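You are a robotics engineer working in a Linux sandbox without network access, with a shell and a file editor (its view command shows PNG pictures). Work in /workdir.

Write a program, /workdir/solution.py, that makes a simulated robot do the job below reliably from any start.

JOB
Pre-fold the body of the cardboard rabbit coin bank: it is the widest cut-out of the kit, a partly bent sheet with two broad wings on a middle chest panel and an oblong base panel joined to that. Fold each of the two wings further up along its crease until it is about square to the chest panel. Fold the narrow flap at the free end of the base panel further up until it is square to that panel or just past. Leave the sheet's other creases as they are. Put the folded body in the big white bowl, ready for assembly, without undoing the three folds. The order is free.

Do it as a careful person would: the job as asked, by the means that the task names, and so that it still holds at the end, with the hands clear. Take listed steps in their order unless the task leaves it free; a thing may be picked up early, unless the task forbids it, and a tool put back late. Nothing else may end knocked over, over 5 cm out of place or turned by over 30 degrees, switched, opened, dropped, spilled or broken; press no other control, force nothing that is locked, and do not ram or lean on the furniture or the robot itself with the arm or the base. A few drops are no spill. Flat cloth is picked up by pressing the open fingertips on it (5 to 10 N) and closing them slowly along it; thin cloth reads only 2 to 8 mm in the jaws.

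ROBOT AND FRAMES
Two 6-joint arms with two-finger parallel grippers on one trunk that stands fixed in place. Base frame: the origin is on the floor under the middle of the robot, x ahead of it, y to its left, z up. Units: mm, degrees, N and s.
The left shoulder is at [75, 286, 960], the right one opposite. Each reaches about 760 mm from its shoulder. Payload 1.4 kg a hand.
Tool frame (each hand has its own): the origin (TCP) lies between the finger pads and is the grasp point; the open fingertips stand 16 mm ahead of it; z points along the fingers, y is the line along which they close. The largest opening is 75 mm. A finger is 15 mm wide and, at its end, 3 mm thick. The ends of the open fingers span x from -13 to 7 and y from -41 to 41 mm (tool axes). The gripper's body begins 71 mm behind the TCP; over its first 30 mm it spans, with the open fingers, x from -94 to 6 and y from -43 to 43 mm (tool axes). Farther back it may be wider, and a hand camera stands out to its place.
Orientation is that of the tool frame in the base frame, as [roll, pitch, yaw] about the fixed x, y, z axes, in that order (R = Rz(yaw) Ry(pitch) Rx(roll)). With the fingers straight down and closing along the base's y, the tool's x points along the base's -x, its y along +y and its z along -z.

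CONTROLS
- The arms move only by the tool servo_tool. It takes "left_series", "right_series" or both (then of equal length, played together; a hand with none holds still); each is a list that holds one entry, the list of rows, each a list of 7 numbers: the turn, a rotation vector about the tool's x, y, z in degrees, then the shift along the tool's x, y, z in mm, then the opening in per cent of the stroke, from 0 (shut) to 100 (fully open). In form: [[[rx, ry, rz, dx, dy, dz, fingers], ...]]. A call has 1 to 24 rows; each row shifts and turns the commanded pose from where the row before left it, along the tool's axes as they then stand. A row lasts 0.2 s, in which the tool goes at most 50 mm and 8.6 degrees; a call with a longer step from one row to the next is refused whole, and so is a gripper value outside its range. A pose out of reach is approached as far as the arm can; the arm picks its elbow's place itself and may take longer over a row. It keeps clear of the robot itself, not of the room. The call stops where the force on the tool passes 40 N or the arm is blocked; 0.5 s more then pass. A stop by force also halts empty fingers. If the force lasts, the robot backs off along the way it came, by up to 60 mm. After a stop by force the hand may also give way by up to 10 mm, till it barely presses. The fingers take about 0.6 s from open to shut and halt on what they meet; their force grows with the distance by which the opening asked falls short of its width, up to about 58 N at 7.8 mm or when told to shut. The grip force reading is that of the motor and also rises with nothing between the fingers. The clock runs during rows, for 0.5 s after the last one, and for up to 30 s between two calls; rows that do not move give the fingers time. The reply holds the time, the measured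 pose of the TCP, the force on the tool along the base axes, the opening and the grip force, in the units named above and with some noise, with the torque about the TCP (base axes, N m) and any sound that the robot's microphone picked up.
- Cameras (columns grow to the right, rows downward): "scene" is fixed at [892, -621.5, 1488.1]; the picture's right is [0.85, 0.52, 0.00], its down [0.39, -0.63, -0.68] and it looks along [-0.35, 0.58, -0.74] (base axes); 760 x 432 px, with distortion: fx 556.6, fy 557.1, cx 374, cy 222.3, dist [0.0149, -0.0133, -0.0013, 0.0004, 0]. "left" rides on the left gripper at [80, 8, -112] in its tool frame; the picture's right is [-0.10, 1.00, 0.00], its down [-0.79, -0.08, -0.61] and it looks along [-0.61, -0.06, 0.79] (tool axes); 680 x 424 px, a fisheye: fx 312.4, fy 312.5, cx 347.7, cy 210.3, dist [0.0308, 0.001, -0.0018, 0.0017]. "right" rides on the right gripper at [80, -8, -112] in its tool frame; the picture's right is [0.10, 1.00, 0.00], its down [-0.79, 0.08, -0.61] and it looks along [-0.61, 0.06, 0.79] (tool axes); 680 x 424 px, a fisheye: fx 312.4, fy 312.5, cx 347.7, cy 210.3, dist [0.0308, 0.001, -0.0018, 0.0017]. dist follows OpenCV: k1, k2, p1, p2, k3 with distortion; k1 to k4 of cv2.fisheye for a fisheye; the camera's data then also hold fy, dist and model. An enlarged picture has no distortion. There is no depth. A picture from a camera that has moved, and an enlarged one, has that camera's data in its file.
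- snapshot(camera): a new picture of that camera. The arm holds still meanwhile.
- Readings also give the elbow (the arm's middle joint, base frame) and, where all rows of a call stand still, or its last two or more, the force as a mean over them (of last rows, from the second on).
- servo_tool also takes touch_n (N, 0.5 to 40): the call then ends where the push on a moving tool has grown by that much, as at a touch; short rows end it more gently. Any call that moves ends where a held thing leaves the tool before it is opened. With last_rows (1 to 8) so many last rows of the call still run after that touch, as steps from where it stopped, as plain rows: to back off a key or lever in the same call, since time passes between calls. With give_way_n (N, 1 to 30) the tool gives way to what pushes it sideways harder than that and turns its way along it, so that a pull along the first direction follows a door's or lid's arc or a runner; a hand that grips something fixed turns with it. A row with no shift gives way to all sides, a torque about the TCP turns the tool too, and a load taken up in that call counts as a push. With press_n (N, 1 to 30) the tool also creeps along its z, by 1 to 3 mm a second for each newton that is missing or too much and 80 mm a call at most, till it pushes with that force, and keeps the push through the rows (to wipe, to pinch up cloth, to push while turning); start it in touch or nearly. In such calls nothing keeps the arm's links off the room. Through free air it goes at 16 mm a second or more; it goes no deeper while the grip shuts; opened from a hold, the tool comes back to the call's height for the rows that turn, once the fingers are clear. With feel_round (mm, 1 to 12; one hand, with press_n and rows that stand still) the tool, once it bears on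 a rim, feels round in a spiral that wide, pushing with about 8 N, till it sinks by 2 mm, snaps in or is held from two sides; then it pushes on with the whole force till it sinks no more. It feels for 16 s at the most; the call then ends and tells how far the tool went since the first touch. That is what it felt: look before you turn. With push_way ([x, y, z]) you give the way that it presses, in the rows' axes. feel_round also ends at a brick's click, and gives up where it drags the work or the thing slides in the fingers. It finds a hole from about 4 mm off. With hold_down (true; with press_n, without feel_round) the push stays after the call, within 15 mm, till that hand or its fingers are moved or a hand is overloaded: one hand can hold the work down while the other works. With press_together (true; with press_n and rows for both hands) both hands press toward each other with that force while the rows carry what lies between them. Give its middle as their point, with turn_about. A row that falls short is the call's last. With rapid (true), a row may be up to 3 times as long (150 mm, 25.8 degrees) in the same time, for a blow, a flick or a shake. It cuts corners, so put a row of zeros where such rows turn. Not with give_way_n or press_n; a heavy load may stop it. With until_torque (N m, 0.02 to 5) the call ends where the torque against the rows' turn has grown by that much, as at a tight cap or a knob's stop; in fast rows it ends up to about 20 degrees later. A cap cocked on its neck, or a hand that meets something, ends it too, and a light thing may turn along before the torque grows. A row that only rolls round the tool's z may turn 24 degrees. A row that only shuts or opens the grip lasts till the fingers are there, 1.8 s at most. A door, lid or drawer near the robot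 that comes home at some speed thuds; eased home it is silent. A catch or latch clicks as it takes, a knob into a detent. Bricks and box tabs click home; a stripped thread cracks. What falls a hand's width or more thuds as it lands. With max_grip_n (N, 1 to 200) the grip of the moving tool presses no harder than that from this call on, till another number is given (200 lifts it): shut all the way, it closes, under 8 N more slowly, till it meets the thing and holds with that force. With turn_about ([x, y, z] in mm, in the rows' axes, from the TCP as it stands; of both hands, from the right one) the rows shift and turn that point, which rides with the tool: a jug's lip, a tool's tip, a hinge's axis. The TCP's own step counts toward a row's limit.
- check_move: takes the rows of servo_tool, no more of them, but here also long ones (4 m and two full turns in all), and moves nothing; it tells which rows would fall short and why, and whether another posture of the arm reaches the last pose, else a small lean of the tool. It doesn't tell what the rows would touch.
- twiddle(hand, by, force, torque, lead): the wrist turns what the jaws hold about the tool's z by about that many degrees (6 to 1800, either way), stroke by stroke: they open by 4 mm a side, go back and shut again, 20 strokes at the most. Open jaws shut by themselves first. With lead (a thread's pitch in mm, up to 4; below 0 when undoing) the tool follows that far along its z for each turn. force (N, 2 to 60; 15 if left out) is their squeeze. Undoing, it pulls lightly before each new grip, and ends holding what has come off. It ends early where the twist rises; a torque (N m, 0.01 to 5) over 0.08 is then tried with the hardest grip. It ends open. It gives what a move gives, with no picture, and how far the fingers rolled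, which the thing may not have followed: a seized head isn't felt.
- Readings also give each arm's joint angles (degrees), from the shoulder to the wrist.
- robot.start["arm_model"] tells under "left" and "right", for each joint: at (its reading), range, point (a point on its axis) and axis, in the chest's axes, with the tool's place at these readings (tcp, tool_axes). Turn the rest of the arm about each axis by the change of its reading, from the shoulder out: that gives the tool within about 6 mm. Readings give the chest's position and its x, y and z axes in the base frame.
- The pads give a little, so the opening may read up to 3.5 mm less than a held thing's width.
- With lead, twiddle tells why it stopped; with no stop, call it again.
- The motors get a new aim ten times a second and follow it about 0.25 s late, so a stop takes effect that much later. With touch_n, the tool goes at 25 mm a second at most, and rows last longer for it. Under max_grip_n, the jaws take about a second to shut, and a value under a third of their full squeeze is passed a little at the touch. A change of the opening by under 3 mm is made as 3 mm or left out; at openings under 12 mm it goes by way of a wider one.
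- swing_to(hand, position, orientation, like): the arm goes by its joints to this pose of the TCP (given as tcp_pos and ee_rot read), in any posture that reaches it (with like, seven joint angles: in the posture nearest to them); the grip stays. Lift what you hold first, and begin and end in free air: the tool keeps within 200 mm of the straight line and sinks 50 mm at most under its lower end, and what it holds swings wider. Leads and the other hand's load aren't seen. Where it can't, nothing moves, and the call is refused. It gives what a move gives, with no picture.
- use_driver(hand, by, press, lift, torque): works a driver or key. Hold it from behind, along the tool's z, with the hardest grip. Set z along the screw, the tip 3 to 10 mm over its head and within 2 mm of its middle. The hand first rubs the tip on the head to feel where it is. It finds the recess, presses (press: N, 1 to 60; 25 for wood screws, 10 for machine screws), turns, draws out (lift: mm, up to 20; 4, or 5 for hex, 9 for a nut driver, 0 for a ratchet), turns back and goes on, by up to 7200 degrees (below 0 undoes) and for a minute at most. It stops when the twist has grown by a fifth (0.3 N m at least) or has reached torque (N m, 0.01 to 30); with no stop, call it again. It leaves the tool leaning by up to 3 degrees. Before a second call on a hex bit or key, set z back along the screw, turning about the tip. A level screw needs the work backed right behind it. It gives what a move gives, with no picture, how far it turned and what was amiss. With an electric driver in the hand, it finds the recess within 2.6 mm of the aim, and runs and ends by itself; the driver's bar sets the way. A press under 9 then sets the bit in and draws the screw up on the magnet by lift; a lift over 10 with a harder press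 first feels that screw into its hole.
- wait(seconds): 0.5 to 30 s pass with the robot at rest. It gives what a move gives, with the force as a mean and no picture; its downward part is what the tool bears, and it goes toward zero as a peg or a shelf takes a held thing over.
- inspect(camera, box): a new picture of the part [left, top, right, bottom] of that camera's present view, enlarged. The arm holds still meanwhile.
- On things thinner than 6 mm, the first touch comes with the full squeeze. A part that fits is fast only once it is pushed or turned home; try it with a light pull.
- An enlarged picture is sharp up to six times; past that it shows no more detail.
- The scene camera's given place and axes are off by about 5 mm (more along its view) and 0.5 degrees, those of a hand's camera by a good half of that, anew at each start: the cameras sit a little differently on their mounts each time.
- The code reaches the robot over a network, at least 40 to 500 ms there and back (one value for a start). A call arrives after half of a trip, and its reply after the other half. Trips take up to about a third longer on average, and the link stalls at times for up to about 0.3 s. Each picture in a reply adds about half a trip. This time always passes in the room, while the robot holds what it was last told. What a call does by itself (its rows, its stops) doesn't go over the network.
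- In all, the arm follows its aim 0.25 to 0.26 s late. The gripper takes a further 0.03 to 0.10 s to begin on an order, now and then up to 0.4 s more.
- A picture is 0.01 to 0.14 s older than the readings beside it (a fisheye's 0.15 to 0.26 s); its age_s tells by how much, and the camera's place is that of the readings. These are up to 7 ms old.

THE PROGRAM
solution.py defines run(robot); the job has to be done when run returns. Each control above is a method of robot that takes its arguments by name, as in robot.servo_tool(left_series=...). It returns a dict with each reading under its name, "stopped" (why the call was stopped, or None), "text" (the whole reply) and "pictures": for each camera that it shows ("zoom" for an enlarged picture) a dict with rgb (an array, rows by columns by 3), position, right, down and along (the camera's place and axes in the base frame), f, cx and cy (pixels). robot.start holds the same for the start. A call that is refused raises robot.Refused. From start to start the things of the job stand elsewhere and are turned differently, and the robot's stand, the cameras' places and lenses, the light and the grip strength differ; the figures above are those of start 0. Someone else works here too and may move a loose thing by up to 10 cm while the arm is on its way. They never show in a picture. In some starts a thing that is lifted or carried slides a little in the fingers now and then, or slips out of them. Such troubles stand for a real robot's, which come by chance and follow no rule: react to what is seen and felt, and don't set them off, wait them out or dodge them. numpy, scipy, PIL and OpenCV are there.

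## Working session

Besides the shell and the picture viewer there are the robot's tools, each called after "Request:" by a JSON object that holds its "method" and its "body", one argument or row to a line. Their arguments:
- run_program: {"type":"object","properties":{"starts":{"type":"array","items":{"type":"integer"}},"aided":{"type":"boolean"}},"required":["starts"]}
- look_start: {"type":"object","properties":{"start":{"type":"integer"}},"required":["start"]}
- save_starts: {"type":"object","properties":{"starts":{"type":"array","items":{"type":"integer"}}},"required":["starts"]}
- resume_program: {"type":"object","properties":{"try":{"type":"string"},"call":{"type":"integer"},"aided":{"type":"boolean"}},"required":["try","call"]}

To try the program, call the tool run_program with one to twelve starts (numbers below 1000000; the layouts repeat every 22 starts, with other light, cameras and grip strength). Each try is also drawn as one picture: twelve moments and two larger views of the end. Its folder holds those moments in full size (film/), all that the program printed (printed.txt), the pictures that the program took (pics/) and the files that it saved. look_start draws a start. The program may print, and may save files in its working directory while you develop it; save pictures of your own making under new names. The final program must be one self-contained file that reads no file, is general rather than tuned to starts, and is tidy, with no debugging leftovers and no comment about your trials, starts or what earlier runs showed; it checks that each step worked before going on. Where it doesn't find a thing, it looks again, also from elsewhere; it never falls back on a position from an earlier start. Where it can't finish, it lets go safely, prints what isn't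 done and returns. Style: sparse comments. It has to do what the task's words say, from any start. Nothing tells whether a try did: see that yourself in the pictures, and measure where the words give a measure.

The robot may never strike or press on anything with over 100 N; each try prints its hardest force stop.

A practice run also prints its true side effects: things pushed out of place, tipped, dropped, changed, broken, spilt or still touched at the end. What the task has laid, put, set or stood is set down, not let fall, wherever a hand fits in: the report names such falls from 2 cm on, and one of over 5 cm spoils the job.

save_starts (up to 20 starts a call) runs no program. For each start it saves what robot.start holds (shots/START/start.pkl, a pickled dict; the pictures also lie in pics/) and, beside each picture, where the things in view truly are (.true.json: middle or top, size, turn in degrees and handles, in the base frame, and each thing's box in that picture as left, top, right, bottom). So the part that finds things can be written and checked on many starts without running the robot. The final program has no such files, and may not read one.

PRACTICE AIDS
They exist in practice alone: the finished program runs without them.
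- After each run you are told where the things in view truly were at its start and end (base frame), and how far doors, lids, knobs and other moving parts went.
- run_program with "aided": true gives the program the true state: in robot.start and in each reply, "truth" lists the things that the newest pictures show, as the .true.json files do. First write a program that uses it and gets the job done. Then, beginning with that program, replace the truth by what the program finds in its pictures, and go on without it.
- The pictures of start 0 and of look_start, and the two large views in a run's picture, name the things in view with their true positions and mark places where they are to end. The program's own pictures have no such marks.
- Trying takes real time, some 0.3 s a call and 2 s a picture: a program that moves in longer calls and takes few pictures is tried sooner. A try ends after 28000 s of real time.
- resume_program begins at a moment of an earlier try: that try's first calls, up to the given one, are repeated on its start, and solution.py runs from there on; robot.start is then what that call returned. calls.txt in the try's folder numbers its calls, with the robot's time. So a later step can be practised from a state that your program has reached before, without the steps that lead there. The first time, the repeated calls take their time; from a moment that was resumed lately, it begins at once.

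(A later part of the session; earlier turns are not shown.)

Request:
{"method": "run_program", "body": {
  "starts": [300,301,302,303,304,305,306,307,308,309,310,311]
}}

```text
start 300: the program ran to its end; ended at 263 s after 137 calls; force stops 0; side effects: none; picture: runs/021_start300/film.png
truly, at the start (base frame, mm): base end flap middle [426.0, -50.0, 772.0], turned to 45.0 degrees (shut 0.0, open 98.0); left side panel middle [513.0, -11.0, 777.0], turned to 44.9 degrees (shut 0.0, open 82.0); right side panel middle [513.0, -89.0, 777.0], turned to 45.0 degrees (shut 0.0, open 82.0); cardboard body sheet middle [453.0, -50.0, 764.0], turned -90.0 degrees; sponge bowl middle [680.0, -150.0, 794.0], turned -90.0 degrees; right base tab middle [455.0, -87.0, 764.0], turned to 5.0 degrees (shut 0.0, open 109.0); right floor flap middle [484.0, -102.0, 780.0], turned to 2.0 degrees (shut 0.0, open 109.0); right rear flap middle [512.0, -113.0, 799.0], turned to 2.0 degrees (shut 0.0, open 94.0); left base tab middle [455.0, -13.0, 764.0], turned to -0.0 degrees (shut 0.0, open 109.0); left floor flap middle [484.0, 1.0, 780.0], turned to 3.0 degrees (shut 0.0, open 109.0); left rear flap middle [512.0, 13.0, 799.0], turned to -0.0 degrees (shut 0.0, open 94.0); right top flap middle [537.0, -95.0, 790.0], turned to -0.0 degrees (shut 0.0, open 85.0); chest panel middle [503.0, -50.0, 761.0], turned to 7.9 degrees (shut 0.0, open 99.0); left top flap middle [537.0, -5.0, 790.0], turned to -0.0 degrees (shut 0.0, open 85.0); right neck tab middle [541.0, -68.0, 766.0], turned to -0.0 degrees (shut 0.0, open 75.0); left neck tab middle [541.0, -32.0, 766.0], turned to -0.0 degrees (shut 0.0, open 75.0)
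truly, at the end (base frame, mm): base end flap middle [640.0, -170.0, 796.0], turned to 98.6 degrees (shut 0.0, open 98.0); left side panel middle [697.0, -119.0, 821.0], turned to 88.7 degrees (shut 0.0, open 82.0); right side panel middle [714.0, -164.0, 828.0], turned to 88.7 degrees (shut 0.0, open 82.0); cardboard body sheet middle [663.0, -162.0, 793.0], turned -69.0 degrees; sponge bowl middle [680.0, -150.0, 794.0], turned -90.0 degrees; cardboard tail middle [561.0, -444.0, 761.0], turned -86.0 degrees; rump panel middle [550.0, -305.0, 769.0], turned to 33.0 degrees (shut 0.0, open 29.0); cardboard offcut middle [553.0, 280.0, 761.0], turned -70.0 degrees; tail slit lip middle [553.0, -305.0, 767.0], turned to -0.0 degrees (shut 0.0, open 92.0); cardboard carrot middle [572.0, -478.0, 761.0], turned 114.0 degrees; right back tab middle [580.0, -333.0, 764.0], turned to 48.0 degrees (shut 0.0, open 85.0); cardboard back strip with ears middle [580.0, -310.0, 761.0], turned -100.0 degrees; left back tab middle [587.0, -289.0, 765.0], turned to 62.0 degrees (shut 0.0, open 85.0); right shoulder flap middle [612.0, -461.0, 761.0], turned to -0.0 degrees (shut 0.0, open -108.0); right head tab middle [612.0, -336.0, 762.0], turned to 12.0 degrees (shut 0.0, open 90.0); right cheek panel middle [641.0, -400.0, 786.0], turned to 90.0 degrees (shut 0.0, open 90.0)
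truly, parts that move: base end flap turns from 0 (shut) to 98 (open) degrees: 45 at the start, 45 to 104.1 on the way, 98.6 at the end; left side panel turns from 0 (shut) to 82 (open) degrees: 44.9 at the start, 44.2 to 98.4 on the way, 88.7 at the end; right side panel turns from 0 (shut) to 82 (open) degrees: 45 at the start, 43.8 to 95.4 on the way, 88.7 at the end; right base tab turns from 0 (shut) to 109 (open) degrees: 5 at the start, 5 to 5 on the way, 5 at the end; right floor flap turns from 0 (shut) to 109 (open) degrees: 2 at the start, -0.2 to 2.5 on the way, 1.6 at the end; right rear flap turns from 0 (shut) to 94 (open) degrees: 2 at the start, 2 to 2 on the way, 2 at the end; left base tab turns from 0 (shut) to 109 (open) degrees: -0 at the start, -0 to 0.5 on the way, 0.3 at the end; left floor flap turns from 0 (shut) to 109 (open) degrees: 3 at the start, 0.4 to 4.9 on the way, 4.6 at the end
The body is folded and lies in the bowl.

start 301: the program ran to its end; ended at 249 s after 127 calls; force stops 0; side effects: none; picture: runs/021_start301/film.png
truly, at the start (base frame, mm): base end flap middle [476.0, -50.0, 772.0], turned to 45.0 degrees (shut 0.0, open 98.0); left side panel middle [563.0, -11.0, 777.0], turned to 44.9 degrees (shut 0.0, open 82.0); right side panel middle [563.0, -89.0, 777.0], turned to 45.0 degrees (shut 0.0, open 82.0); cardboard body sheet middle [503.0, -50.0, 764.0], turned -90.0 degrees; sponge bowl middle [730.0, -150.0, 794.0], turned -90.0 degrees; right base tab middle [505.0, -87.0, 764.0], turned to 5.0 degrees (shut 0.0, open 109.0); right floor flap middle [534.0, -102.0, 780.0], turned to 2.0 degrees (shut 0.0, open 109.0); right rear flap middle [562.0, -113.0, 799.0], turned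 to 2.0 degrees (shut 0.0, open 94.0); left floor flap middle [534.0, 1.0, 780.0], turned to 3.0 degrees (shut 0.0, open 109.0); right top flap middle [587.0, -95.0, 790.0], turned to -0.0 degrees (shut 0.0, open 85.0); chest panel middle [553.0, -50.0, 761.0], turned to 7.9 degrees (shut 0.0, open 99.0); left rear flap middle [562.0, 13.0, 799.0], turned to -0.0 degrees (shut 0.0, open 94.0); left top flap middle [587.0, -5.0, 790.0], turned to -0.0 degrees (shut 0.0, open 85.0); rump panel middle [600.0, -305.0, 769.0], turned to 33.0 degrees (shut 0.0, open 29.0); left back tab middle [637.0, -289.0, 765.0], turned to 62.0 degrees (shut 0.0, open 85.0); cardboard back strip with ears middle [630.0, -310.0, 761.0], turned -100.0 degrees
truly, at the end (base frame, mm): base end flap middle [701.0, -181.0, 794.0], turned to 98.1 degrees (shut 0.0, open 98.0); left side panel middle [735.0, -114.0, 823.0], turned to 86.3 degrees (shut 0.0, open 82.0); right side panel middle [767.0, -152.0, 829.0], turned to 86.2 degrees (shut 0.0, open 82.0); cardboard body sheet middle [719.0, -165.0, 792.0], turned -50.0 degrees; sponge bowl middle [730.0, -150.0, 794.0], turned -90.0 degrees; cardboard offcut middle [591.0, 410.0, 761.0], turned -20.0 degrees; cardboard tail middle [611.0, -444.0, 761.0], turned -86.0 degrees; rump panel middle [600.0, -305.0, 769.0], turned to 33.0 degrees (shut 0.0, open 29.0); cardboard offcut middle [620.0, 350.0, 761.0], turned -140.0 degrees; cardboard offcut middle [603.0, 280.0, 761.0], turned -70.0 degrees; cardboard carrot middle [622.0, -478.0, 761.0], turned 114.0 degrees; cardboard offcut middle [638.0, 471.0, 761.0], turned 60.0 degrees; right back tab middle [630.0, -333.0, 764.0], turned to 48.0 degrees (shut 0.0, open 85.0); cardboard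 back strip with ears middle [630.0, -310.0, 761.0], turned -100.0 degrees; left back tab middle [637.0, -289.0, 765.0], turned to 62.0 degrees (shut 0.0, open 85.0); right shoulder flap middle [662.0, -461.0, 761.0], turned to -0.0 degrees (shut 0.0, open -108.0)
truly, parts that move: base end flap turns from 0 (shut) to 98 (open) degrees: 45 at the start, 45 to 104 on the way, 98.1 at the end; left side panel turns from 0 (shut) to 82 (open) degrees: 44.9 at the start, 43.8 to 95.5 on the way, 86.3 at the end; right side panel turns from 0 (shut) to 82 (open) degrees: 45 at the start, 43.8 to 94.3 on the way, 86.2 at the end; right base tab turns from 0 (shut) to 109 (open) degrees: 5 at the start, 5 to 5 on the way, 5 at the end; right floor flap turns from 0 (shut) to 109 (open) degrees: 2 at the start, -0.9 to 2.5 on the way, -0.3 at the end; right rear flap turns from 0 (shut) to 94 (open) degrees: 2 at the start, 1.1 to 2 on the way, 2 at the end; left floor flap turns from 0 (shut) to 109 (open) degrees: 3 at the start, 1 to 4.6 on the way, 4.4 at the end; right top flap turns from 0 (shut) to 85 (open) degrees: -0 at the start, -0 to 1.3 on the way, 0 at the end
The body is folded and lies in the bowl.

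start 302: the program ran to its end; ended at 211 s after 132 calls; force stops 0; side effects: none; picture: runs/021_start302/film.png
truly, at the start (base frame, mm): base end flap middle [426.0, 0.0, 772.0], turned to 45.0 degrees (shut 0.0, open 98.0); left side panel middle [513.0, 39.0, 777.0], turned to 44.9 degrees (shut 0.0, open 82.0); right side panel middle [513.0, -39.0, 777.0], turned to 45.0 degrees (shut 0.0, open 82.0); cardboard body sheet middle [453.0, 0.0, 764.0], turned -90.0 degrees; sponge bowl middle [680.0, -100.0, 794.0], turned -90.0 degrees; right base tab middle [455.0, -37.0, 764.0], turned to 5.0 degrees (shut 0.0, open 109.0); left base tab middle [455.0, 37.0, 764.0], turned to -0.0 degrees (shut 0.0, open 109.0); right floor flap middle [484.0, -52.0, 780.0], turned to 2.0 degrees (shut 0.0, open 109.0); left floor flap middle [484.0, 51.0, 780.0], turned to 3.0 degrees (shut 0.0, open 109.0); right rear flap middle [512.0, -63.0, 799.0], turned to 2.0 degrees (shut 0.0, open 94.0); left rear flap middle [512.0, 63.0, 799.0], turned to -0.0 degrees (shut 0.0, open 94.0); right top flap middle [537.0, -45.0, 790.0], turned to -0.0 degrees (shut 0.0, open 85.0); left top flap middle [537.0, 45.0, 790.0], turned to -0.0 degrees (shut 0.0, open 85.0); chest panel middle [503.0, 0.0, 761.0], turned to 7.9 degrees (shut 0.0, open 99.0); right neck tab middle [541.0, -18.0, 766.0], turned to -0.0 degrees (shut 0.0, open 75.0); rump panel middle [550.0, -255.0, 769.0], turned to 33.0 degrees (shut 0.0, open 29.0)
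truly, at the end (base frame, mm): base end flap middle [632.0, -100.0, 801.0], turned to 95.2 degrees (shut 0.0, open 98.0); left side panel middle [706.0, -76.0, 822.0], turned to 87.7 degrees (shut 0.0, open 82.0); right side panel middle [706.0, -125.0, 821.0], turned to 85.7 degrees (shut 0.0, open 82.0); cardboard body sheet middle [656.0, -100.0, 795.0], turned -90.0 degrees; sponge bowl middle [680.0, -100.0, 794.0], turned -90.0 degrees; cardboard tail middle [562.0, -394.0, 761.0], turned -86.0 degrees; cardboard carrot middle [573.0, -427.0, 761.0], turned 114.0 degrees; rump panel middle [550.0, -255.0, 769.0], turned to 33.0 degrees (shut 0.0, open 29.0); tail slit lip middle [553.0, -255.0, 767.0], turned to -0.0 degrees (shut 0.0, open 92.0); coin middle [535.0, -600.0, 761.0], turned -90.0 degrees; right back tab middle [580.0, -283.0, 764.0], turned to 48.0 degrees (shut 0.0, open 85.0); right shoulder flap middle [613.0, -411.0, 761.0], turned to -0.0 degrees (shut 0.0, open -108.0); cardboard back strip with ears middle [580.0, -260.0, 761.0], turned -100.0 degrees; right whisker flap middle [640.0, -386.0, 784.0], turned to 76.0 degrees (shut 0.0, open 80.0); left shoulder flap middle [623.0, -379.0, 761.0], turned to 0.0 degrees (shut 0.0, open -108.0); right cheek panel middle [641.0, -350.0, 786.0], turned to 90.0 degrees (shut 0.0, open 90.0)
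truly, parts that move: base end flap turns from 0 (shut) to 98 (open) degrees: 45 at the start, 45 to 100.9 on the way, 95.2 at the end; left side panel turns from 0 (shut) to 82 (open) degrees: 44.9 at the start, 42.1 to 93.6 on the way, 87.7 at the end; right side panel turns from 0 (shut) to 82 (open) degrees: 45 at the start, 43 to 95.5 on the way, 85.7 at the end; right base tab turns from 0 (shut) to 109 (open) degrees: 5 at the start, 5 to 5 on the way, 5 at the end; left base tab turns from 0 (shut) to 109 (open) degrees: -0 at the start, -0 to -0 on the way, -0 at the end; right floor flap turns from 0 (shut) to 109 (open) degrees: 2 at the start, -0.4 to 2.8 on the way, -0.1 at the end; left floor flap turns from 0 (shut) to 109 (open) degrees: 3 at the start, 0.5 to 4.7 on the way, 4.5 at the end; right rear flap turns from 0 (shut) to 94 (open) degrees: 2 at the start, 0.9 to 2 on the way, 0.9 at the end
The body is folded and lies in the bowl.

start 303: the program ran to its end; ended at 270 s after 143 calls; force stops 0; side effects: none; picture: runs/021_start303/film.png
truly, at the start (base frame, mm): base end flap middle [476.0, -100.0, 772.0], turned to 45.0 degrees (shut 0.0, open 98.0); left side panel middle [563.0, -61.0, 777.0], turned to 44.9 degrees (shut 0.0, open 82.0); right side panel middle [563.0, -139.0, 777.0], turned to 45.0 degrees (shut 0.0, open 82.0); cardboard body sheet middle [503.0, -100.0, 764.0], turned -90.0 degrees; sponge bowl middle [730.0, -200.0, 794.0], turned -90.0 degrees; right base tab middle [505.0, -137.0, 764.0], turned to 5.0 degrees (shut 0.0, open 109.0); right floor flap middle [534.0, -152.0, 780.0], turned to 2.0 degrees (shut 0.0, open 109.0); right rear flap middle [562.0, -163.0, 799.0],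 turned to 2.0 degrees (shut 0.0, open 94.0); left base tab middle [505.0, -63.0, 764.0], turned to -0.0 degrees (shut 0.0, open 109.0); right top flap middle [587.0, -145.0, 790.0], turned to -0.0 degrees (shut 0.0, open 85.0); chest panel middle [553.0, -100.0, 761.0], turned to 7.9 degrees (shut 0.0, open 99.0); left rear flap middle [562.0, -37.0, 799.0], turned to -0.0 degrees (shut 0.0, open 94.0); cardboard offcut middle [591.0, 360.0, 761.0], turned -20.0 degrees; right neck tab middle [591.0, -118.0, 766.0], turned to -0.0 degrees (shut 0.0, open 75.0); left top flap middle [587.0, -55.0, 790.0], turned to -0.0 degrees (shut 0.0, open 85.0); cardboard offcut middle [603.0, 230.0, 761.0], turned -70.0 degrees
truly, at the end (base frame, mm): base end flap middle [691.0, -219.0, 795.0], turned to 97.1 degrees (shut 0.0, open 98.0); left side panel middle [747.0, -167.0, 823.0], turned to 84.7 degrees (shut 0.0, open 82.0); right side panel middle [763.0, -213.0, 828.0], turned to 90.3 degrees (shut 0.0, open 82.0); cardboard body sheet middle [713.0, -210.0, 792.0], turned -69.0 degrees; sponge bowl middle [730.0, -200.0, 794.0], turned -90.0 degrees; rump panel middle [600.0, -355.0, 769.0], turned to 33.0 degrees (shut 0.0, open 29.0); cardboard tail middle [611.0, -494.0, 761.0], turned -86.0 degrees; right back tab middle [630.0, -383.0, 764.0], turned to 48.0 degrees (shut 0.0, open 85.0); cardboard back strip with ears middle [630.0, -360.0, 761.0], turned -100.0 degrees; cardboard carrot middle [622.0, -528.0, 761.0], turned 114.0 degrees; left back tab middle [637.0, -339.0, 765.0], turned to 62.0 degrees (shut 0.0, open 85.0); right head tab middle [662.0, -386.0, 762.0], turned to 12.0 degrees (shut 0.0, open 90.0)
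truly, parts that move: base end flap turns from 0 (shut) to 98 (open) degrees: 45 at the start, 45 to 102.5 on the way, 97.1 at the end; left side panel turns from 0 (shut) to 82 (open) degrees: 44.9 at the start, 42.5 to 94.2 on the way, 84.7 at the end; right side panel turns from 0 (shut) to 82 (open) degrees: 45 at the start, 44 to 95.4 on the way, 90.3 at the end; right base tab turns from 0 (shut) to 109 (open) degrees: 5 at the start, 5 to 5 on the way, 5 at the end; right floor flap turns from 0 (shut) to 109 (open) degrees: 2 at the start, -0.8 to 2.5 on the way, 1.8 at the end; right rear flap turns from 0 (shut) to 94 (open) degrees: 2 at the start, 2 to 2 on the way, 2 at the end; left base tab turns from 0 (shut) to 109 (open) degrees: -0 at the start, -0 to -0 on the way, -0 at the end; right top flap turns from 0 (shut) to 85 (open) degrees: -0 at the start, -0 to 2.3 on the way, 0 at the end
The body is folded and lies in the bowl.

start 304: the program ran to its end; ended at 212 s after 128 calls; force stops 0; side effects: none; picture: runs/021_start304/film.png
truly, at the start (base frame, mm): base end flap middle [376.0, 0.0, 772.0], turned to 45.0 degrees (shut 0.0, open 98.0); left side panel middle [463.0, 39.0, 777.0], turned to 44.9 degrees (shut 0.0, open 82.0); right side panel middle [463.0, -39.0, 777.0], turned to 45.0 degrees (shut 0.0, open 82.0); cardboard body sheet middle [403.0, 0.0, 764.0], turned -90.0 degrees; sponge bowl middle [630.0, -100.0, 794.0], turned -90.0 degrees; left floor flap middle [434.0, 51.0, 780.0], turned to 3.0 degrees (shut 0.0, open 109.0); left base tab middle [405.0, 37.0, 764.0], turned to -0.0 degrees (shut 0.0, open 109.0); left rear flap middle [462.0, 63.0, 799.0], turned to -0.0 degrees (shut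 0.0, open 94.0); right base tab middle [405.0, -37.0, 764.0], turned to 5.0 degrees (shut 0.0, open 109.0); right floor flap middle [434.0, -52.0, 780.0], turned to 2.0 degrees (shut 0.0, open 109.0); right rear flap middle [462.0, -63.0, 799.0], turned to 2.0 degrees (shut 0.0, open 94.0); left top flap middle [487.0, 45.0, 790.0], turned to -0.0 degrees (shut 0.0, open 85.0); right top flap middle [487.0, -45.0, 790.0], turned to -0.0 degrees (shut 0.0, open 85.0); chest panel middle [453.0, 0.0, 761.0], turned to 7.9 degrees (shut 0.0, open 99.0); right neck tab middle [491.0, -18.0, 766.0], turned to -0.0 degrees (shut 0.0, open 75.0); rump panel middle [500.0, -255.0, 769.0], turned to 33.0 degrees (shut 0.0, open 29.0)
truly, at the end (base frame, mm): base end flap middle [588.0, -98.0, 794.0], turned to 96.7 degrees (shut 0.0, open 98.0); left side panel middle [658.0, -75.0, 828.0], turned to 86.1 degrees (shut 0.0, open 82.0); right side panel middle [657.0, -125.0, 825.0], turned to 87.4 degrees (shut 0.0, open 82.0); cardboard body sheet middle [612.0, -98.0, 792.0], turned -90.0 degrees; sponge bowl middle [630.0, -100.0, 794.0], turned -90.0 degrees; cardboard tail middle [511.0, -394.0, 761.0], turned -86.0 degrees; cardboard carrot middle [523.0, -428.0, 761.0], turned 114.0 degrees; rump panel middle [500.0, -255.0, 769.0], turned to 33.0 degrees (shut 0.0, open 29.0); tail slit lip middle [503.0, -255.0, 767.0], turned to -0.0 degrees (shut 0.0, open 92.0); right back tab middle [530.0, -283.0, 764.0], turned to 48.0 degrees (shut 0.0, open 85.0); right shoulder flap middle [562.0, -411.0, 761.0], turned to -0.0 degrees (shut 0.0, open -108.0); coin middle [485.0, -600.0, 761.0], turned -90.0 degrees; right whisker flap middle [590.0, -386.0, 784.0],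 turned to 76.0 degrees (shut 0.0, open 80.0); left shoulder flap middle [573.0, -379.0, 761.0], turned to 0.0 degrees (shut 0.0, open -108.0); cardboard back strip with ears middle [530.0, -260.0, 761.0], turned -100.0 degrees; right cheek panel middle [591.0, -350.0, 786.0], turned to 90.0 degrees (shut 0.0, open 90.0)
truly, parts that move: base end flap turns from 0 (shut) to 98 (open) degrees: 45 at the start, 45 to 101.4 on the way, 96.7 at the end; left side panel turns from 0 (shut) to 82 (open) degrees: 44.9 at the start, 43.9 to 93.8 on the way, 86.1 at the end; right side panel turns from 0 (shut) to 82 (open) degrees: 45 at the start, 43.9 to 96.9 on the way, 87.4 at the end; left floor flap turns from 0 (shut) to 109 (open) degrees: 3 at the start, 0.8 to 4.6 on the way, 4.5 at the end; left base tab turns from 0 (shut) to 109 (open) degrees: -0 at the start, -0 to 1.1 on the way, 0.7 at the end; left rear flap turns from 0 (shut) to 94 (open) degrees: -0 at the start, -0 to -0 on the way, 0 at the end; right base tab turns from 0 (shut) to 109 (open) degrees: 5 at the start, 5 to 5 on the way, 5 at the end; right floor flap turns from 0 (shut) to 109 (open) degrees: 2 at the start, -1.6 to 2.5 on the way, 0.5 at the end
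The body is folded and lies in the bowl.

start 305: the program ran to its end; ended at 226 s after 128 calls; force stops 0; side effects: none; picture: runs/021_start305/film.png
truly, at the start (base frame, mm): base end flap middle [376.0, -50.0, 772.0], turned to 45.0 degrees (shut 0.0, open 98.0); left side panel middle [463.0, -11.0, 777.0], turned to 44.9 degrees (shut 0.0, open 82.0); right side panel middle [463.0, -89.0, 777.0], turned to 45.0 degrees (shut 0.0, open 82.0); cardboard body sheet middle [403.0, -50.0, 764.0], turned -90.0 degrees; sponge bowl middle [630.0, -150.0, 794.0], turned -90.0 degrees; right rear flap middle [462.0, -113.0, 799.0], turned to 2.0 degrees (shut 0.0, open 94.0); right floor flap middle [434.0, -102.0, 780.0], turned to 2.0 degrees (shut 0.0, open 109.0); right base tab middle [405.0, -87.0, 764.0], turned to 5.0 degrees (shut 0.0, open 109.0); left floor flap middle [434.0, 1.0, 780.0], turned to 3.0 degrees (shut 0.0, open 109.0); left rear flap middle [462.0, 13.0, 799.0], turned to -0.0 degrees (shut 0.0, open 94.0); left base tab middle [405.0, -13.0, 764.0], turned to -0.0 degrees (shut 0.0, open 109.0); right top flap middle [487.0, -95.0, 790.0], turned to -0.0 degrees (shut 0.0, open 85.0); chest panel middle [453.0, -50.0, 761.0], turned to 7.9 degrees (shut 0.0, open 99.0); left top flap middle [487.0, -5.0, 790.0], turned to -0.0 degrees (shut 0.0, open 85.0); right neck tab middle [491.0, -68.0, 766.0], turned to -0.0 degrees (shut 0.0, open 75.0); rump panel middle [500.0, -305.0, 769.0], turned to 33.0 degrees (shut 0.0, open 29.0)
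truly, at the end (base frame, mm): base end flap middle [589.0, -148.0, 793.0], turned to 98.1 degrees (shut 0.0, open 98.0); left side panel middle [657.0, -126.0, 828.0], turned to 89.0 degrees (shut 0.0, open 82.0); right side panel middle [658.0, -175.0, 825.0], turned to 85.9 degrees (shut 0.0, open 82.0); cardboard body sheet middle [613.0, -148.0, 791.0], turned -90.0 degrees; sponge bowl middle [630.0, -150.0, 794.0], turned -90.0 degrees; cardboard tail middle [511.0, -444.0, 761.0], turned -86.0 degrees; rump panel middle [500.0, -305.0, 769.0], turned to 33.0 degrees (shut 0.0, open 29.0); tail slit lip middle [503.0, -305.0, 767.0], turned to -0.0 degrees (shut 0.0, open 92.0); cardboard carrot middle [522.0, -478.0, 761.0], turned 114.0 degrees; right back tab middle [530.0, -333.0, 764.0], turned to 48.0 degrees (shut 0.0, open 85.0); cardboard back strip with ears middle [530.0, -310.0, 761.0], turned -100.0 degrees; left back tab middle [537.0, -289.0, 765.0], turned to 62.0 degrees (shut 0.0, open 85.0); right shoulder flap middle [562.0, -461.0, 761.0], turned to -0.0 degrees (shut 0.0, open -108.0); right whisker flap middle [590.0, -436.0, 784.0], turned to 76.0 degrees (shut 0.0, open 80.0); right cheek panel middle [591.0, -400.0, 786.0], turned to 90.0 degrees (shut 0.0, open 90.0); left shoulder flap middle [573.0, -429.0, 761.0], turned to 0.0 degrees (shut 0.0, open -108.0)
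truly, parts that move: base end flap turns from 0 (shut) to 98 (open) degrees: 45 at the start, 45 to 100.9 on the way, 98.1 at the end; left side panel turns from 0 (shut) to 82 (open) degrees: 44.9 at the start, 43.1 to 97 on the way, 89 at the end; right side panel turns from 0 (shut) to 82 (open) degrees: 45 at the start, 43.5 to 95.3 on the way, 85.9 at the end; right rear flap turns from 0 (shut) to 94 (open) degrees: 2 at the start, 2 to 2 on the way, 2 at the end; right floor flap turns from 0 (shut) to 109 (open) degrees: 2 at the start, -1 to 2.5 on the way, -0.1 at the end; right base tab turns from 0 (shut) to 109 (open) degrees: 5 at the start, 5 to 5 on the way, 5 at the end; left floor flap turns from 0 (shut) to 109 (open) degrees: 3 at the start, 0.6 to 4.9 on the way, 4.7 at the end; left rear flap turns from 0 (shut) to 94 (open) degrees: -0 at the start, -0.1 to -0 on the way, 0 at the end
The body is folded and lies in the bowl.

start 306: the program ran to its end; ended at 222 s after 142 calls; force stops 0; side effects: none; picture: runs/021_start306/film.png
truly, at the start (base frame, mm): base end flap middle [376.0, -100.0, 772.0], turned to 45.0 degrees (shut 0.0, open 98.0); left side panel middle [463.0, -61.0, 777.0], turned to 44.9 degrees (shut 0.0, open 82.0); right side panel middle [463.0, -139.0, 777.0], turned to 45.0 degrees (shut 0.0, open 82.0); cardboard body sheet middle [403.0, -100.0, 764.0], turned -90.0 degrees; sponge bowl middle [630.0, -200.0, 794.0], turned -90.0 degrees; right rear flap middle [462.0, -163.0, 799.0], turned to 2.0 degrees (shut 0.0, open 94.0); right floor flap middle [434.0, -152.0, 780.0], turned to 2.0 degrees (shut 0.0, open 109.0); right base tab middle [405.0, -137.0, 764.0], turned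 to 5.0 degrees (shut 0.0, open 109.0); right top flap middle [487.0, -145.0, 790.0], turned to -0.0 degrees (shut 0.0, open 85.0); cardboard offcut middle [491.0, 360.0, 761.0], turned -20.0 degrees; cardboard offcut middle [503.0, 230.0, 761.0], turned -70.0 degrees; rump panel middle [500.0, -355.0, 769.0], turned to 33.0 degrees (shut 0.0, open 29.0); left base tab middle [405.0, -63.0, 764.0], turned to -0.0 degrees (shut 0.0, open 109.0); cardboard offcut middle [520.0, 300.0, 761.0], turned -140.0 degrees; chest panel middle [453.0, -100.0, 761.0], turned to 7.9 degrees (shut 0.0, open 99.0); left floor flap middle [434.0, -49.0, 780.0], turned to 3.0 degrees (shut 0.0, open 109.0)
truly, at the end (base frame, mm): base end flap middle [585.0, -175.0, 810.0], turned to 96.3 degrees (shut 0.0, open 98.0); left side panel middle [664.0, -191.0, 820.0], turned to 86.3 degrees (shut 0.0, open 82.0); right side panel middle [639.0, -234.0, 822.0], turned to 88.5 degrees (shut 0.0, open 82.0); cardboard body sheet middle [604.0, -187.0, 801.0], turned -120.0 degrees; sponge bowl middle [630.0, -200.0, 794.0], turned -90.0 degrees; rump panel middle [500.0, -355.0, 769.0], turned to 33.0 degrees (shut 0.0, open 29.0); cardboard tail middle [511.0, -494.0, 761.0], turned -86.0 degrees; right back tab middle [530.0, -383.0, 764.0], turned to 48.0 degrees (shut 0.0, open 85.0); cardboard back strip with ears middle [530.0, -360.0, 761.0], turned -100.0 degrees; left back tab middle [537.0, -339.0, 765.0], turned to 62.0 degrees (shut 0.0, open 85.0); cardboard carrot middle [522.0, -528.0, 761.0], turned 114.0 degrees; right head tab middle [562.0, -386.0, 762.0], turned to 12.0 degrees (shut 0.0, open 90.0); right cheek panel middle [591.0, -450.0, 786.0], turned to 90.0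 degrees (shut 0.0, open 90.0); left head tab middle [569.0, -347.0, 763.0], turned to 25.0 degrees (shut 0.0, open 90.0); right head flap middle [595.0, -422.0, 784.0], turned to 84.0 degrees (shut 0.0, open 88.0); ear panel middle [573.0, -368.0, 761.0], turned to -0.0 degrees (shut 0.0, open -33.0)
truly, parts that move: base end flap turns from 0 (shut) to 98 (open) degrees: 45 at the start, 45 to 101.1 on the way, 96.3 at the end; left side panel turns from 0 (shut) to 82 (open) degrees: 44.9 at the start, 43 to 93.4 on the way, 86.3 at the end; right side panel turns from 0 (shut) to 82 (open) degrees: 45 at the start, 43.9 to 97.5 on the way, 88.5 at the end; right rear flap turns from 0 (shut) to 94 (open) degrees: 2 at the start, 1.4 to 2 on the way, 1.4 at the end; right floor flap turns from 0 (shut) to 109 (open) degrees: 2 at the start, -1.2 to 2.6 on the way, 1.3 at the end; right base tab turns from 0 (shut) to 109 (open) degrees: 5 at the start, 5 to 5 on the way, 5 at the end; right top flap turns from 0 (shut) to 85 (open) degrees: -0 at the start, -0 to 0.1 on the way, 0 at the end; rump panel turns from 0 (shut) to 29 (open) degrees: 33 at the start, 33 to 33 on the way, 33 at the end
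The body is folded and lies in the bowl.

start 307: the program ran to its end; ended at 311 s after 143 calls; force stops 0; side effects: none; picture: runs/021_start307/film.png
truly, at the start (base frame, mm): base end flap middle [326.0, 0.0, 772.0], turned to 45.0 degrees (shut 0.0, open 98.0); left side panel middle [413.0, 39.0, 777.0], turned to 44.9 degrees (shut 0.0, open 82.0); right side panel middle [413.0, -39.0, 777.0], turned to 45.0 degrees (shut 0.0, open 82.0); cardboard body sheet middle [353.0, 0.0, 764.0], turned -90.0 degrees; sponge bowl middle [580.0, -100.0, 794.0], turned -90.0 degrees; right rear flap middle [412.0, -63.0, 799.0], turned to 2.0 degrees (shut 0.0, open 94.0); left rear flap middle [412.0, 63.0, 799.0], turned to -0.0 degrees (shut 0.0, open 94.0); left floor flap middle [384.0, 51.0, 780.0], turned to 3.0 degrees (shut 0.0, open 109.0); right floor flap middle [384.0, -52.0, 780.0], turned to 2.0 degrees (shut 0.0, open 109.0); left base tab middle [355.0, 37.0, 764.0], turned to -0.0 degrees (shut 0.0, open 109.0); right base tab middle [355.0, -37.0, 764.0], turned to 5.0 degrees (shut 0.0, open 109.0); right top flap middle [437.0, -45.0, 790.0], turned to -0.0 degrees (shut 0.0, open 85.0); left top flap middle [437.0, 45.0, 790.0], turned to -0.0 degrees (shut 0.0, open 85.0); chest panel middle [403.0, 0.0, 761.0], turned to 7.9 degrees (shut 0.0, open 99.0); rump panel middle [450.0, -255.0, 769.0], turned to 33.0 degrees (shut 0.0, open 29.0); left neck tab middle [441.0, 18.0, 766.0], turned to -0.0 degrees (shut 0.0, open 75.0)
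truly, at the end (base frame, mm): base end flap middle [531.0, -100.0, 803.0], turned to 97.2 degrees (shut 0.0, open 98.0); left side panel middle [605.0, -76.0, 820.0], turned to 89.7 degrees (shut 0.0, open 82.0); right side panel middle [605.0, -126.0, 819.0], turned to 85.5 degrees (shut 0.0, open 82.0); cardboard body sheet middle [554.0, -100.0, 795.0], turned -90.0 degrees; sponge bowl middle [580.0, -100.0, 794.0], turned -90.0 degrees; cardboard offcut middle [441.0, 460.0, 761.0], turned -20.0 degrees; cardboard tail middle [461.0, -394.0, 761.0], turned -86.0 degrees; cardboard carrot middle [473.0, -427.0, 761.0], turned 114.0 degrees; cardboard offcut middle [488.0, 521.0, 761.0], turned 60.0 degrees; right shoulder flap middle [512.0, -411.0, 761.0], turned to -0.0 degrees (shut 0.0, open -108.0); right whisker flap middle [540.0, -386.0, 784.0], turned to 76.0 degrees (shut 0.0, open 80.0); rump panel middle [450.0, -255.0, 769.0], turned to 33.0 degrees (shut 0.0, open 29.0); tail slit lip middle [453.0, -255.0, 767.0], turned to -0.0 degrees (shut 0.0, open 92.0); right cheek panel middle [541.0, -350.0, 786.0], turned to 90.0 degrees (shut 0.0, open 90.0); right back tab middle [480.0, -283.0, 764.0], turned to 48.0 degrees (shut 0.0, open 85.0); left shoulder flap middle [523.0, -379.0, 761.0], turned to 0.0 degrees (shut 0.0, open -108.0)
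truly, parts that move: base end flap turns from 0 (shut) to 98 (open) degrees: 45 at the start, 45 to 102.1 on the way, 97.2 at the end; left side panel turns from 0 (shut) to 82 (open) degrees: 44.9 at the start, 43 to 98.2 on the way, 89.7 at the end; right side panel turns from 0 (shut) to 82 (open) degrees: 45 at the start, 41.6 to 94.8 on the way, 85.5 at the end; right rear flap turns from 0 (shut) to 94 (open) degrees: 2 at the start, 2 to 2 on the way, 2 at the end; left rear flap turns from 0 (shut) to 94 (open) degrees: -0 at the start, -0 to -0 on the way, 0 at the end; left floor flap turns from 0 (shut) to 109 (open) degrees: 3 at the start, 0.7 to 5.4 on the way, 5 at the end; right floor flap turns from 0 (shut) to 109 (open) degrees: 2 at the start, -1.3 to 2.6 on the way, -0.3 at the end; left base tab turns from 0 (shut) to 109 (open) degrees: -0 at the start, -0 to 1.3 on the way, 0.7 at the end
The body is folded and lies in the bowl.

start 308: the program ran to its end; ended at 288 s after 167 calls; force stops 0; side effects: none; picture: runs/021_start308/film.png
truly, at the start (base frame, mm): base end flap middle [526.0, -100.0, 772.0], turned to 45.0 degrees (shut 0.0, open 98.0); left side panel middle [613.0, -61.0, 777.0], turned to 44.9 degrees (shut 0.0, open 82.0); right side panel middle [613.0, -139.0, 777.0], turned to 45.0 degrees (shut 0.0, open 82.0); cardboard body sheet middle [553.0, -100.0, 764.0], turned -90.0 degrees; sponge bowl middle [780.0, -200.0, 794.0], turned -90.0 degrees; right base tab middle [555.0, -137.0, 764.0], turned to 5.0 degrees (shut 0.0, open 109.0); right floor flap middle [584.0, -152.0, 780.0], turned to 2.0 degrees (shut 0.0, open 109.0); left base tab middle [555.0, -63.0, 764.0], turned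 to -0.0 degrees (shut 0.0, open 109.0); right rear flap middle [612.0, -163.0, 799.0], turned to 2.0 degrees (shut 0.0, open 94.0); left floor flap middle [584.0, -49.0, 780.0], turned to 3.0 degrees (shut 0.0, open 109.0); left rear flap middle [612.0, -37.0, 799.0], turned to -0.0 degrees (shut 0.0, open 94.0); chest panel middle [603.0, -100.0, 761.0], turned to 7.9 degrees (shut 0.0, open 99.0); right top flap middle [637.0, -145.0, 790.0], turned to -0.0 degrees (shut 0.0, open 85.0); left top flap middle [637.0, -55.0, 790.0], turned to -0.0 degrees (shut 0.0, open 85.0)
truly, at the end (base frame, mm): base end flap middle [834.0, -182.0, 825.0], turned to 95.3 degrees (shut 0.0, open 98.0); left side panel middle [771.0, -233.0, 814.0], turned to 85.8 degrees (shut 0.0, open 82.0); right side panel middle [754.0, -186.0, 810.0], turned to 86.8 degrees (shut 0.0, open 82.0); cardboard body sheet middle [816.0, -190.0, 810.0], turned 110.0 degrees; sponge bowl middle [780.0, -200.0, 794.0], turned -90.0 degrees; cardboard offcut middle [688.0, 421.0, 761.0], turned 60.0 degrees
truly, parts that move: base end flap turns from 0 (shut) to 98 (open) degrees: 45 at the start, 45 to 101.7 on the way, 95.3 at the end; left side panel turns from 0 (shut) to 82 (open) degrees: 44.9 at the start, 43.4 to 94.6 on the way, 85.8 at the end; right side panel turns from 0 (shut) to 82 (open) degrees: 45 at the start, 42.7 to 94.7 on the way, 86.8 at the end; right base tab turns from 0 (shut) to 109 (open) degrees: 5 at the start, 5 to 5 on the way, 5 at the end; right floor flap turns from 0 (shut) to 109 (open) degrees: 2 at the start, -1.4 to 3.6 on the way, -0.2 at the end; left base tab turns from 0 (shut) to 109 (open) degrees: -0 at the start, -0 to 0.5 on the way, 0.2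 at the end; right rear flap turns from 0 (shut) to 94 (open) degrees: 2 at the start, 1.5 to 2 on the way, 2 at the end; left floor flap turns from 0 (shut) to 109 (open) degrees: 3 at the start, -0.1 to 4.5 on the way, 4.4 at the end
The body is folded and lies in the bowl.

start 309: the program ran to its end; ended at 225 s after 137 calls; force stops 0; side effects: none; picture: runs/021_start309/film.png
truly, at the start (base frame, mm): base end flap middle [376.0, -100.0, 772.0], turned to 45.0 degrees (shut 0.0, open 98.0); left side panel middle [463.0, -61.0, 777.0], turned to 44.9 degrees (shut 0.0, open 82.0); right side panel middle [463.0, -139.0, 777.0], turned to 45.0 degrees (shut 0.0, open 82.0); cardboard body sheet middle [403.0, -100.0, 764.0], turned -90.0 degrees; sponge bowl middle [630.0, -200.0, 794.0], turned -90.0 degrees; right rear flap middle [462.0, -163.0, 799.0], turned to 2.0 degrees (shut 0.0, open 94.0); right floor flap middle [434.0, -152.0, 780.0], turned to 2.0 degrees (shut 0.0, open 109.0); right base tab middle [405.0, -137.0, 764.0], turned to 5.0 degrees (shut 0.0, open 109.0); right top flap middle [487.0, -145.0, 790.0], turned to -0.0 degrees (shut 0.0, open 85.0); left rear flap middle [462.0, -37.0, 799.0], turned to -0.0 degrees (shut 0.0, open 94.0); left floor flap middle [434.0, -49.0, 780.0], turned to 3.0 degrees (shut 0.0, open 109.0); left base tab middle [405.0, -63.0, 764.0], turned to -0.0 degrees (shut 0.0, open 109.0); chest panel middle [453.0, -100.0, 761.0], turned to 7.9 degrees (shut 0.0, open 99.0); right neck tab middle [491.0, -118.0, 766.0], turned to -0.0 degrees (shut 0.0, open 75.0); left top flap middle [487.0, -55.0, 790.0], turned to -0.0 degrees (shut 0.0, open 85.0); rump panel middle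 [500.0, -355.0, 769.0], turned to 33.0 degrees (shut 0.0, open 29.0)
truly, at the end (base frame, mm): base end flap middle [600.0, -239.0, 802.0], turned to 96.6 degrees (shut 0.0, open 98.0); left side panel middle [626.0, -165.0, 822.0], turned to 85.8 degrees (shut 0.0, open 82.0); right side panel middle [665.0, -196.0, 822.0], turned to 89.2 degrees (shut 0.0, open 82.0); cardboard body sheet middle [614.0, -220.0, 796.0], turned -39.0 degrees; sponge bowl middle [630.0, -200.0, 794.0], turned -90.0 degrees; rump panel middle [500.0, -355.0, 769.0], turned to 33.0 degrees (shut 0.0, open 29.0); cardboard tail middle [511.0, -494.0, 761.0], turned -86.0 degrees; right back tab middle [530.0, -383.0, 764.0], turned to 48.0 degrees (shut 0.0, open 85.0); cardboard back strip with ears middle [530.0, -360.0, 761.0], turned -100.0 degrees; cardboard carrot middle [522.0, -528.0, 761.0], turned 114.0 degrees; left back tab middle [537.0, -339.0, 765.0], turned to 62.0 degrees (shut 0.0, open 85.0); right head tab middle [562.0, -386.0, 762.0], turned to 12.0 degrees (shut 0.0, open 90.0); right cheek panel middle [591.0, -450.0, 786.0], turned to 90.0 degrees (shut 0.0, open 90.0); right head flap middle [595.0, -422.0, 784.0], turned to 84.0 degrees (shut 0.0, open 88.0); right whisker flap middle [590.0, -486.0, 784.0], turned to 76.0 degrees (shut 0.0, open 80.0); left head tab middle [569.0, -347.0, 763.0], turned to 25.0 degrees (shut 0.0, open 90.0)
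truly, parts that move: base end flap turns from 0 (shut) to 98 (open) degrees: 45 at the start, 45 to 102.1 on the way, 96.6 at the end; left side panel turns from 0 (shut) to 82 (open) degrees: 44.9 at the start, 44.3 to 95.3 on the way, 85.8 at the end; right side panel turns from 0 (shut) to 82 (open) degrees: 45 at the start, 42.7 to 94.9 on the way, 89.2 at the end; right rear flap turns from 0 (shut) to 94 (open) degrees: 2 at the start, 2 to 2 on the way, 2 at the end; right floor flap turns from 0 (shut) to 109 (open) degrees: 2 at the start, -1 to 2.8 on the way, 1.8 at the end; right base tab turns from 0 (shut) to 109 (open) degrees: 5 at the start, 5 to 5 on the way, 5 at the end; right top flap turns from 0 (shut) to 85 (open) degrees: -0 at the start, -0 to 0.2 on the way, 0 at the end; left rear flap turns from 0 (shut) to 94 (open) degrees: -0 at the start, -0 to -0 on the way, -0 at the end
The body is folded and lies in the bowl.

start 310: the program ran to its end; ended at 209 s after 129 calls; force stops 0; side effects: none; picture: runs/021_start310/film.png
truly, at the start (base frame, mm): base end flap middle [326.0, 0.0, 772.0], turned to 45.0 degrees (shut 0.0, open 98.0); left side panel middle [413.0, 39.0, 777.0], turned to 44.9 degrees (shut 0.0, open 82.0); right side panel middle [413.0, -39.0, 777.0], turned to 45.0 degrees (shut 0.0, open 82.0); cardboard body sheet middle [353.0, 0.0, 764.0], turned -90.0 degrees; sponge bowl middle [580.0, -100.0, 794.0], turned -90.0 degrees; right rear flap middle [412.0, -63.0, 799.0], turned to 2.0 degrees (shut 0.0, open 94.0); right floor flap middle [384.0, -52.0, 780.0], turned to 2.0 degrees (shut 0.0, open 109.0); left rear flap middle [412.0, 63.0, 799.0], turned to -0.0 degrees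 (shut 0.0, open 94.0); left floor flap middle [384.0, 51.0, 780.0], turned to 3.0 degrees (shut 0.0, open 109.0); right base tab middle [355.0, -37.0, 764.0], turned to 5.0 degrees (shut 0.0, open 109.0); left base tab middle [355.0, 37.0, 764.0], turned to -0.0 degrees (shut 0.0, open 109.0); right top flap middle [437.0, -45.0, 790.0], turned to -0.0 degrees (shut 0.0, open 85.0); left top flap middle [437.0, 45.0, 790.0], turned to -0.0 degrees (shut 0.0, open 85.0); chest panel middle [403.0, 0.0, 761.0], turned to 7.9 degrees (shut 0.0, open 99.0); rump panel middle [450.0, -255.0, 769.0], turned to 33.0 degrees (shut 0.0, open 29.0); tail slit lip middle [453.0, -255.0, 767.0], turned to -0.0 degrees (shut 0.0, open 92.0)
truly, at the end (base frame, mm): base end flap middle [528.0, -100.0, 811.0], turned to 97.4 degrees (shut 0.0, open 98.0); left side panel middle [605.0, -76.0, 816.0], turned to 85.8 degrees (shut 0.0, open 82.0); right side panel middle [604.0, -125.0, 818.0], turned to 88.6 degrees (shut 0.0, open 82.0); cardboard body sheet middle [550.0, -101.0, 800.0], turned -91.0 degrees; sponge bowl middle [580.0, -100.0, 794.0], turned -90.0 degrees; cardboard offcut middle [441.0, 460.0, 761.0], turned -20.0 degrees; cardboard offcut middle [470.0, 400.0, 761.0], turned -140.0 degrees; cardboard tail middle [461.0, -394.0, 761.0], turned -86.0 degrees; cardboard offcut middle [453.0, 330.0, 761.0], turned -70.0 degrees; cardboard carrot middle [473.0, -427.0, 761.0], turned 114.0 degrees; right shoulder flap middle [512.0, -411.0, 761.0], turned to -0.0 degrees (shut 0.0, open -108.0); cardboard offcut middle [488.0, 521.0, 761.0], turned 60.0 degrees; right whisker flap middle [540.0, -386.0, 784.0], turned to 76.0 degrees (shut 0.0, open 80.0); coin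 middle [435.0, -600.0, 761.0], turned -90.0 degrees; right cheek panel middle [541.0, -350.0, 786.0], turned to 90.0 degrees (shut 0.0, open 90.0); left shoulder flap middle [523.0, -379.0, 761.0], turned to 0.0 degrees (shut 0.0, open -108.0)
truly, parts that move: base end flap turns from 0 (shut) to 98 (open) degrees: 45 at the start, 45 to 102.5 on the way, 97.4 at the end; left side panel turns from 0 (shut) to 82 (open) degrees: 44.9 at the start, 43.5 to 93.3 on the way, 85.8 at the end; right side panel turns from 0 (shut) to 82 (open) degrees: 45 at the start, 42.7 to 97.6 on the way, 88.6 at the end; right rear flap turns from 0 (shut) to 94 (open) degrees: 2 at the start, 1.1 to 2 on the way, 1.1 at the end; right floor flap turns from 0 (shut) to 109 (open) degrees: 2 at the start, -0.9 to 2.5 on the way, 1.3 at the end; left rear flap turns from 0 (shut) to 94 (open) degrees: -0 at the start, -0 to -0 on the way, -0 at the end; left floor flap turns from 0 (shut) to 109 (open) degrees: 3 at the start, 0.7 to 4.6 on the way, 4.6 at the end; right base tab turns from 0 (shut) to 109 (open) degrees: 5 at the start, 5 to 5 on the way, 5 at the end
The body is folded and lies in the bowl.

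start 311: the program ran to its end; ended at 257 s after 162 calls; force stops 0; side effects: none; picture: runs/021_start311/film.png
truly, at the start (base frame, mm): base end flap middle [476.0, -50.0, 772.0], turned to 45.0 degrees (shut 0.0, open 98.0); left side panel middle [563.0, -11.0, 777.0], turned to 44.9 degrees (shut 0.0, open 82.0); right side panel middle [563.0, -89.0, 777.0], turned to 45.0 degrees (shut 0.0, open 82.0); cardboard body sheet middle [503.0, -50.0, 764.0], turned -90.0 degrees; sponge bowl middle [730.0, -150.0, 794.0], turned -90.0 degrees; right base tab middle [505.0, -87.0, 764.0], turned to 5.0 degrees (shut 0.0, open 109.0); right floor flap middle [534.0, -102.0, 780.0], turned to 2.0 degrees (shut 0.0, open 109.0); right rear flap middle [562.0, -113.0, 799.0], turned to 2.0 degrees (shut 0.0, open 94.0); left base tab middle [505.0, -13.0, 764.0], turned to -0.0 degrees (shut 0.0, open 109.0); left floor flap middle [534.0, 1.0, 780.0], turned to 3.0 degrees (shut 0.0, open 109.0); left rear flap middle [562.0, 13.0, 799.0], turned to -0.0 degrees (shut 0.0, open 94.0); right top flap middle [587.0, -95.0, 790.0], turned to -0.0 degrees (shut 0.0, open 85.0); chest panel middle [553.0, -50.0, 761.0], turned to 7.9 degrees (shut 0.0, open 99.0); left top flap middle [587.0, -5.0, 790.0], turned to -0.0 degrees (shut 0.0, open 85.0); left neck tab middle [591.0, -32.0, 766.0], turned to -0.0 degrees (shut 0.0, open 75.0); rump panel middle [600.0, -305.0, 769.0], turned to 33.0 degrees (shut 0.0, open 29.0)
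truly, at the end (base frame, mm): base end flap middle [699.0, -182.0, 796.0], turned to 98.3 degrees (shut 0.0, open 98.0); left side panel middle [735.0, -114.0, 821.0], turned to 85.8 degrees (shut 0.0, open 82.0); right side panel middle [766.0, -152.0, 828.0], turned to 89.7 degrees (shut 0.0, open 82.0); cardboard body sheet middle [717.0, -167.0, 793.0], turned -50.0 degrees; sponge bowl middle [730.0, -150.0, 794.0], turned -90.0 degrees; cardboard offcut middle [591.0, 410.0, 761.0], turned -20.0 degrees; cardboard offcut middle [620.0, 350.0, 761.0], turned -140.0 degrees; cardboard offcut middle [638.0, 471.0, 761.0], turned 60.0 degrees; cardboard tail middle [611.0, -444.0, 761.0], turned -86.0 degrees; rump panel middle [600.0, -305.0, 769.0], turned to 33.0 degrees (shut 0.0, open 29.0); cardboard carrot middle [622.0, -478.0, 761.0], turned 114.0 degrees; right back tab middle [630.0, -333.0, 764.0], turned to 48.0 degrees (shut 0.0, open 85.0); cardboard back strip with ears middle [630.0, -310.0, 761.0], turned -100.0 degrees; left back tab middle [637.0, -289.0, 765.0], turned to 62.0 degrees (shut 0.0, open 85.0); right shoulder flap middle [662.0, -461.0, 761.0], turned to -0.0 degrees (shut 0.0, open -108.0); right head tab middle [662.0, -336.0, 762.0], turned to 12.0 degrees (shut 0.0, open 90.0)
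truly, parts that move: base end flap turns from 0 (shut) to 98 (open) degrees: 45 at the start, 45 to 103.1 on the way, 98.3 at the end; left side panel turns from 0 (shut) to 82 (open) degrees: 44.9 at the start, 42.9 to 94.2 on the way, 85.8 at the end; right side panel turns from 0 (shut) to 82 (open) degrees: 45 at the start, 42.6 to 95.3 on the way, 89.7 at the end; right base tab turns from 0 (shut) to 109 (open) degrees: 5 at the start, 5 to 5 on the way, 5 at the end; right floor flap turns from 0 (shut) to 109 (open) degrees: 2 at the start, -1.2 to 2.7 on the way, 1.8 at the end; right rear flap turns from 0 (shut) to 94 (open) degrees: 2 at the start, 1.9 to 2 on the way, 2 at the end; left base tab turns from 0 (shut) to 109 (open) degrees: -0 at the start, -0 to 1.3 on the way, 0.6 at the end; left floor flap turns from 0 (shut) to 109 (open) degrees: 3 at the start, 1.5 to 4.7 on the way, 4.3 at the end
The body is folded and lies in the bowl.
```

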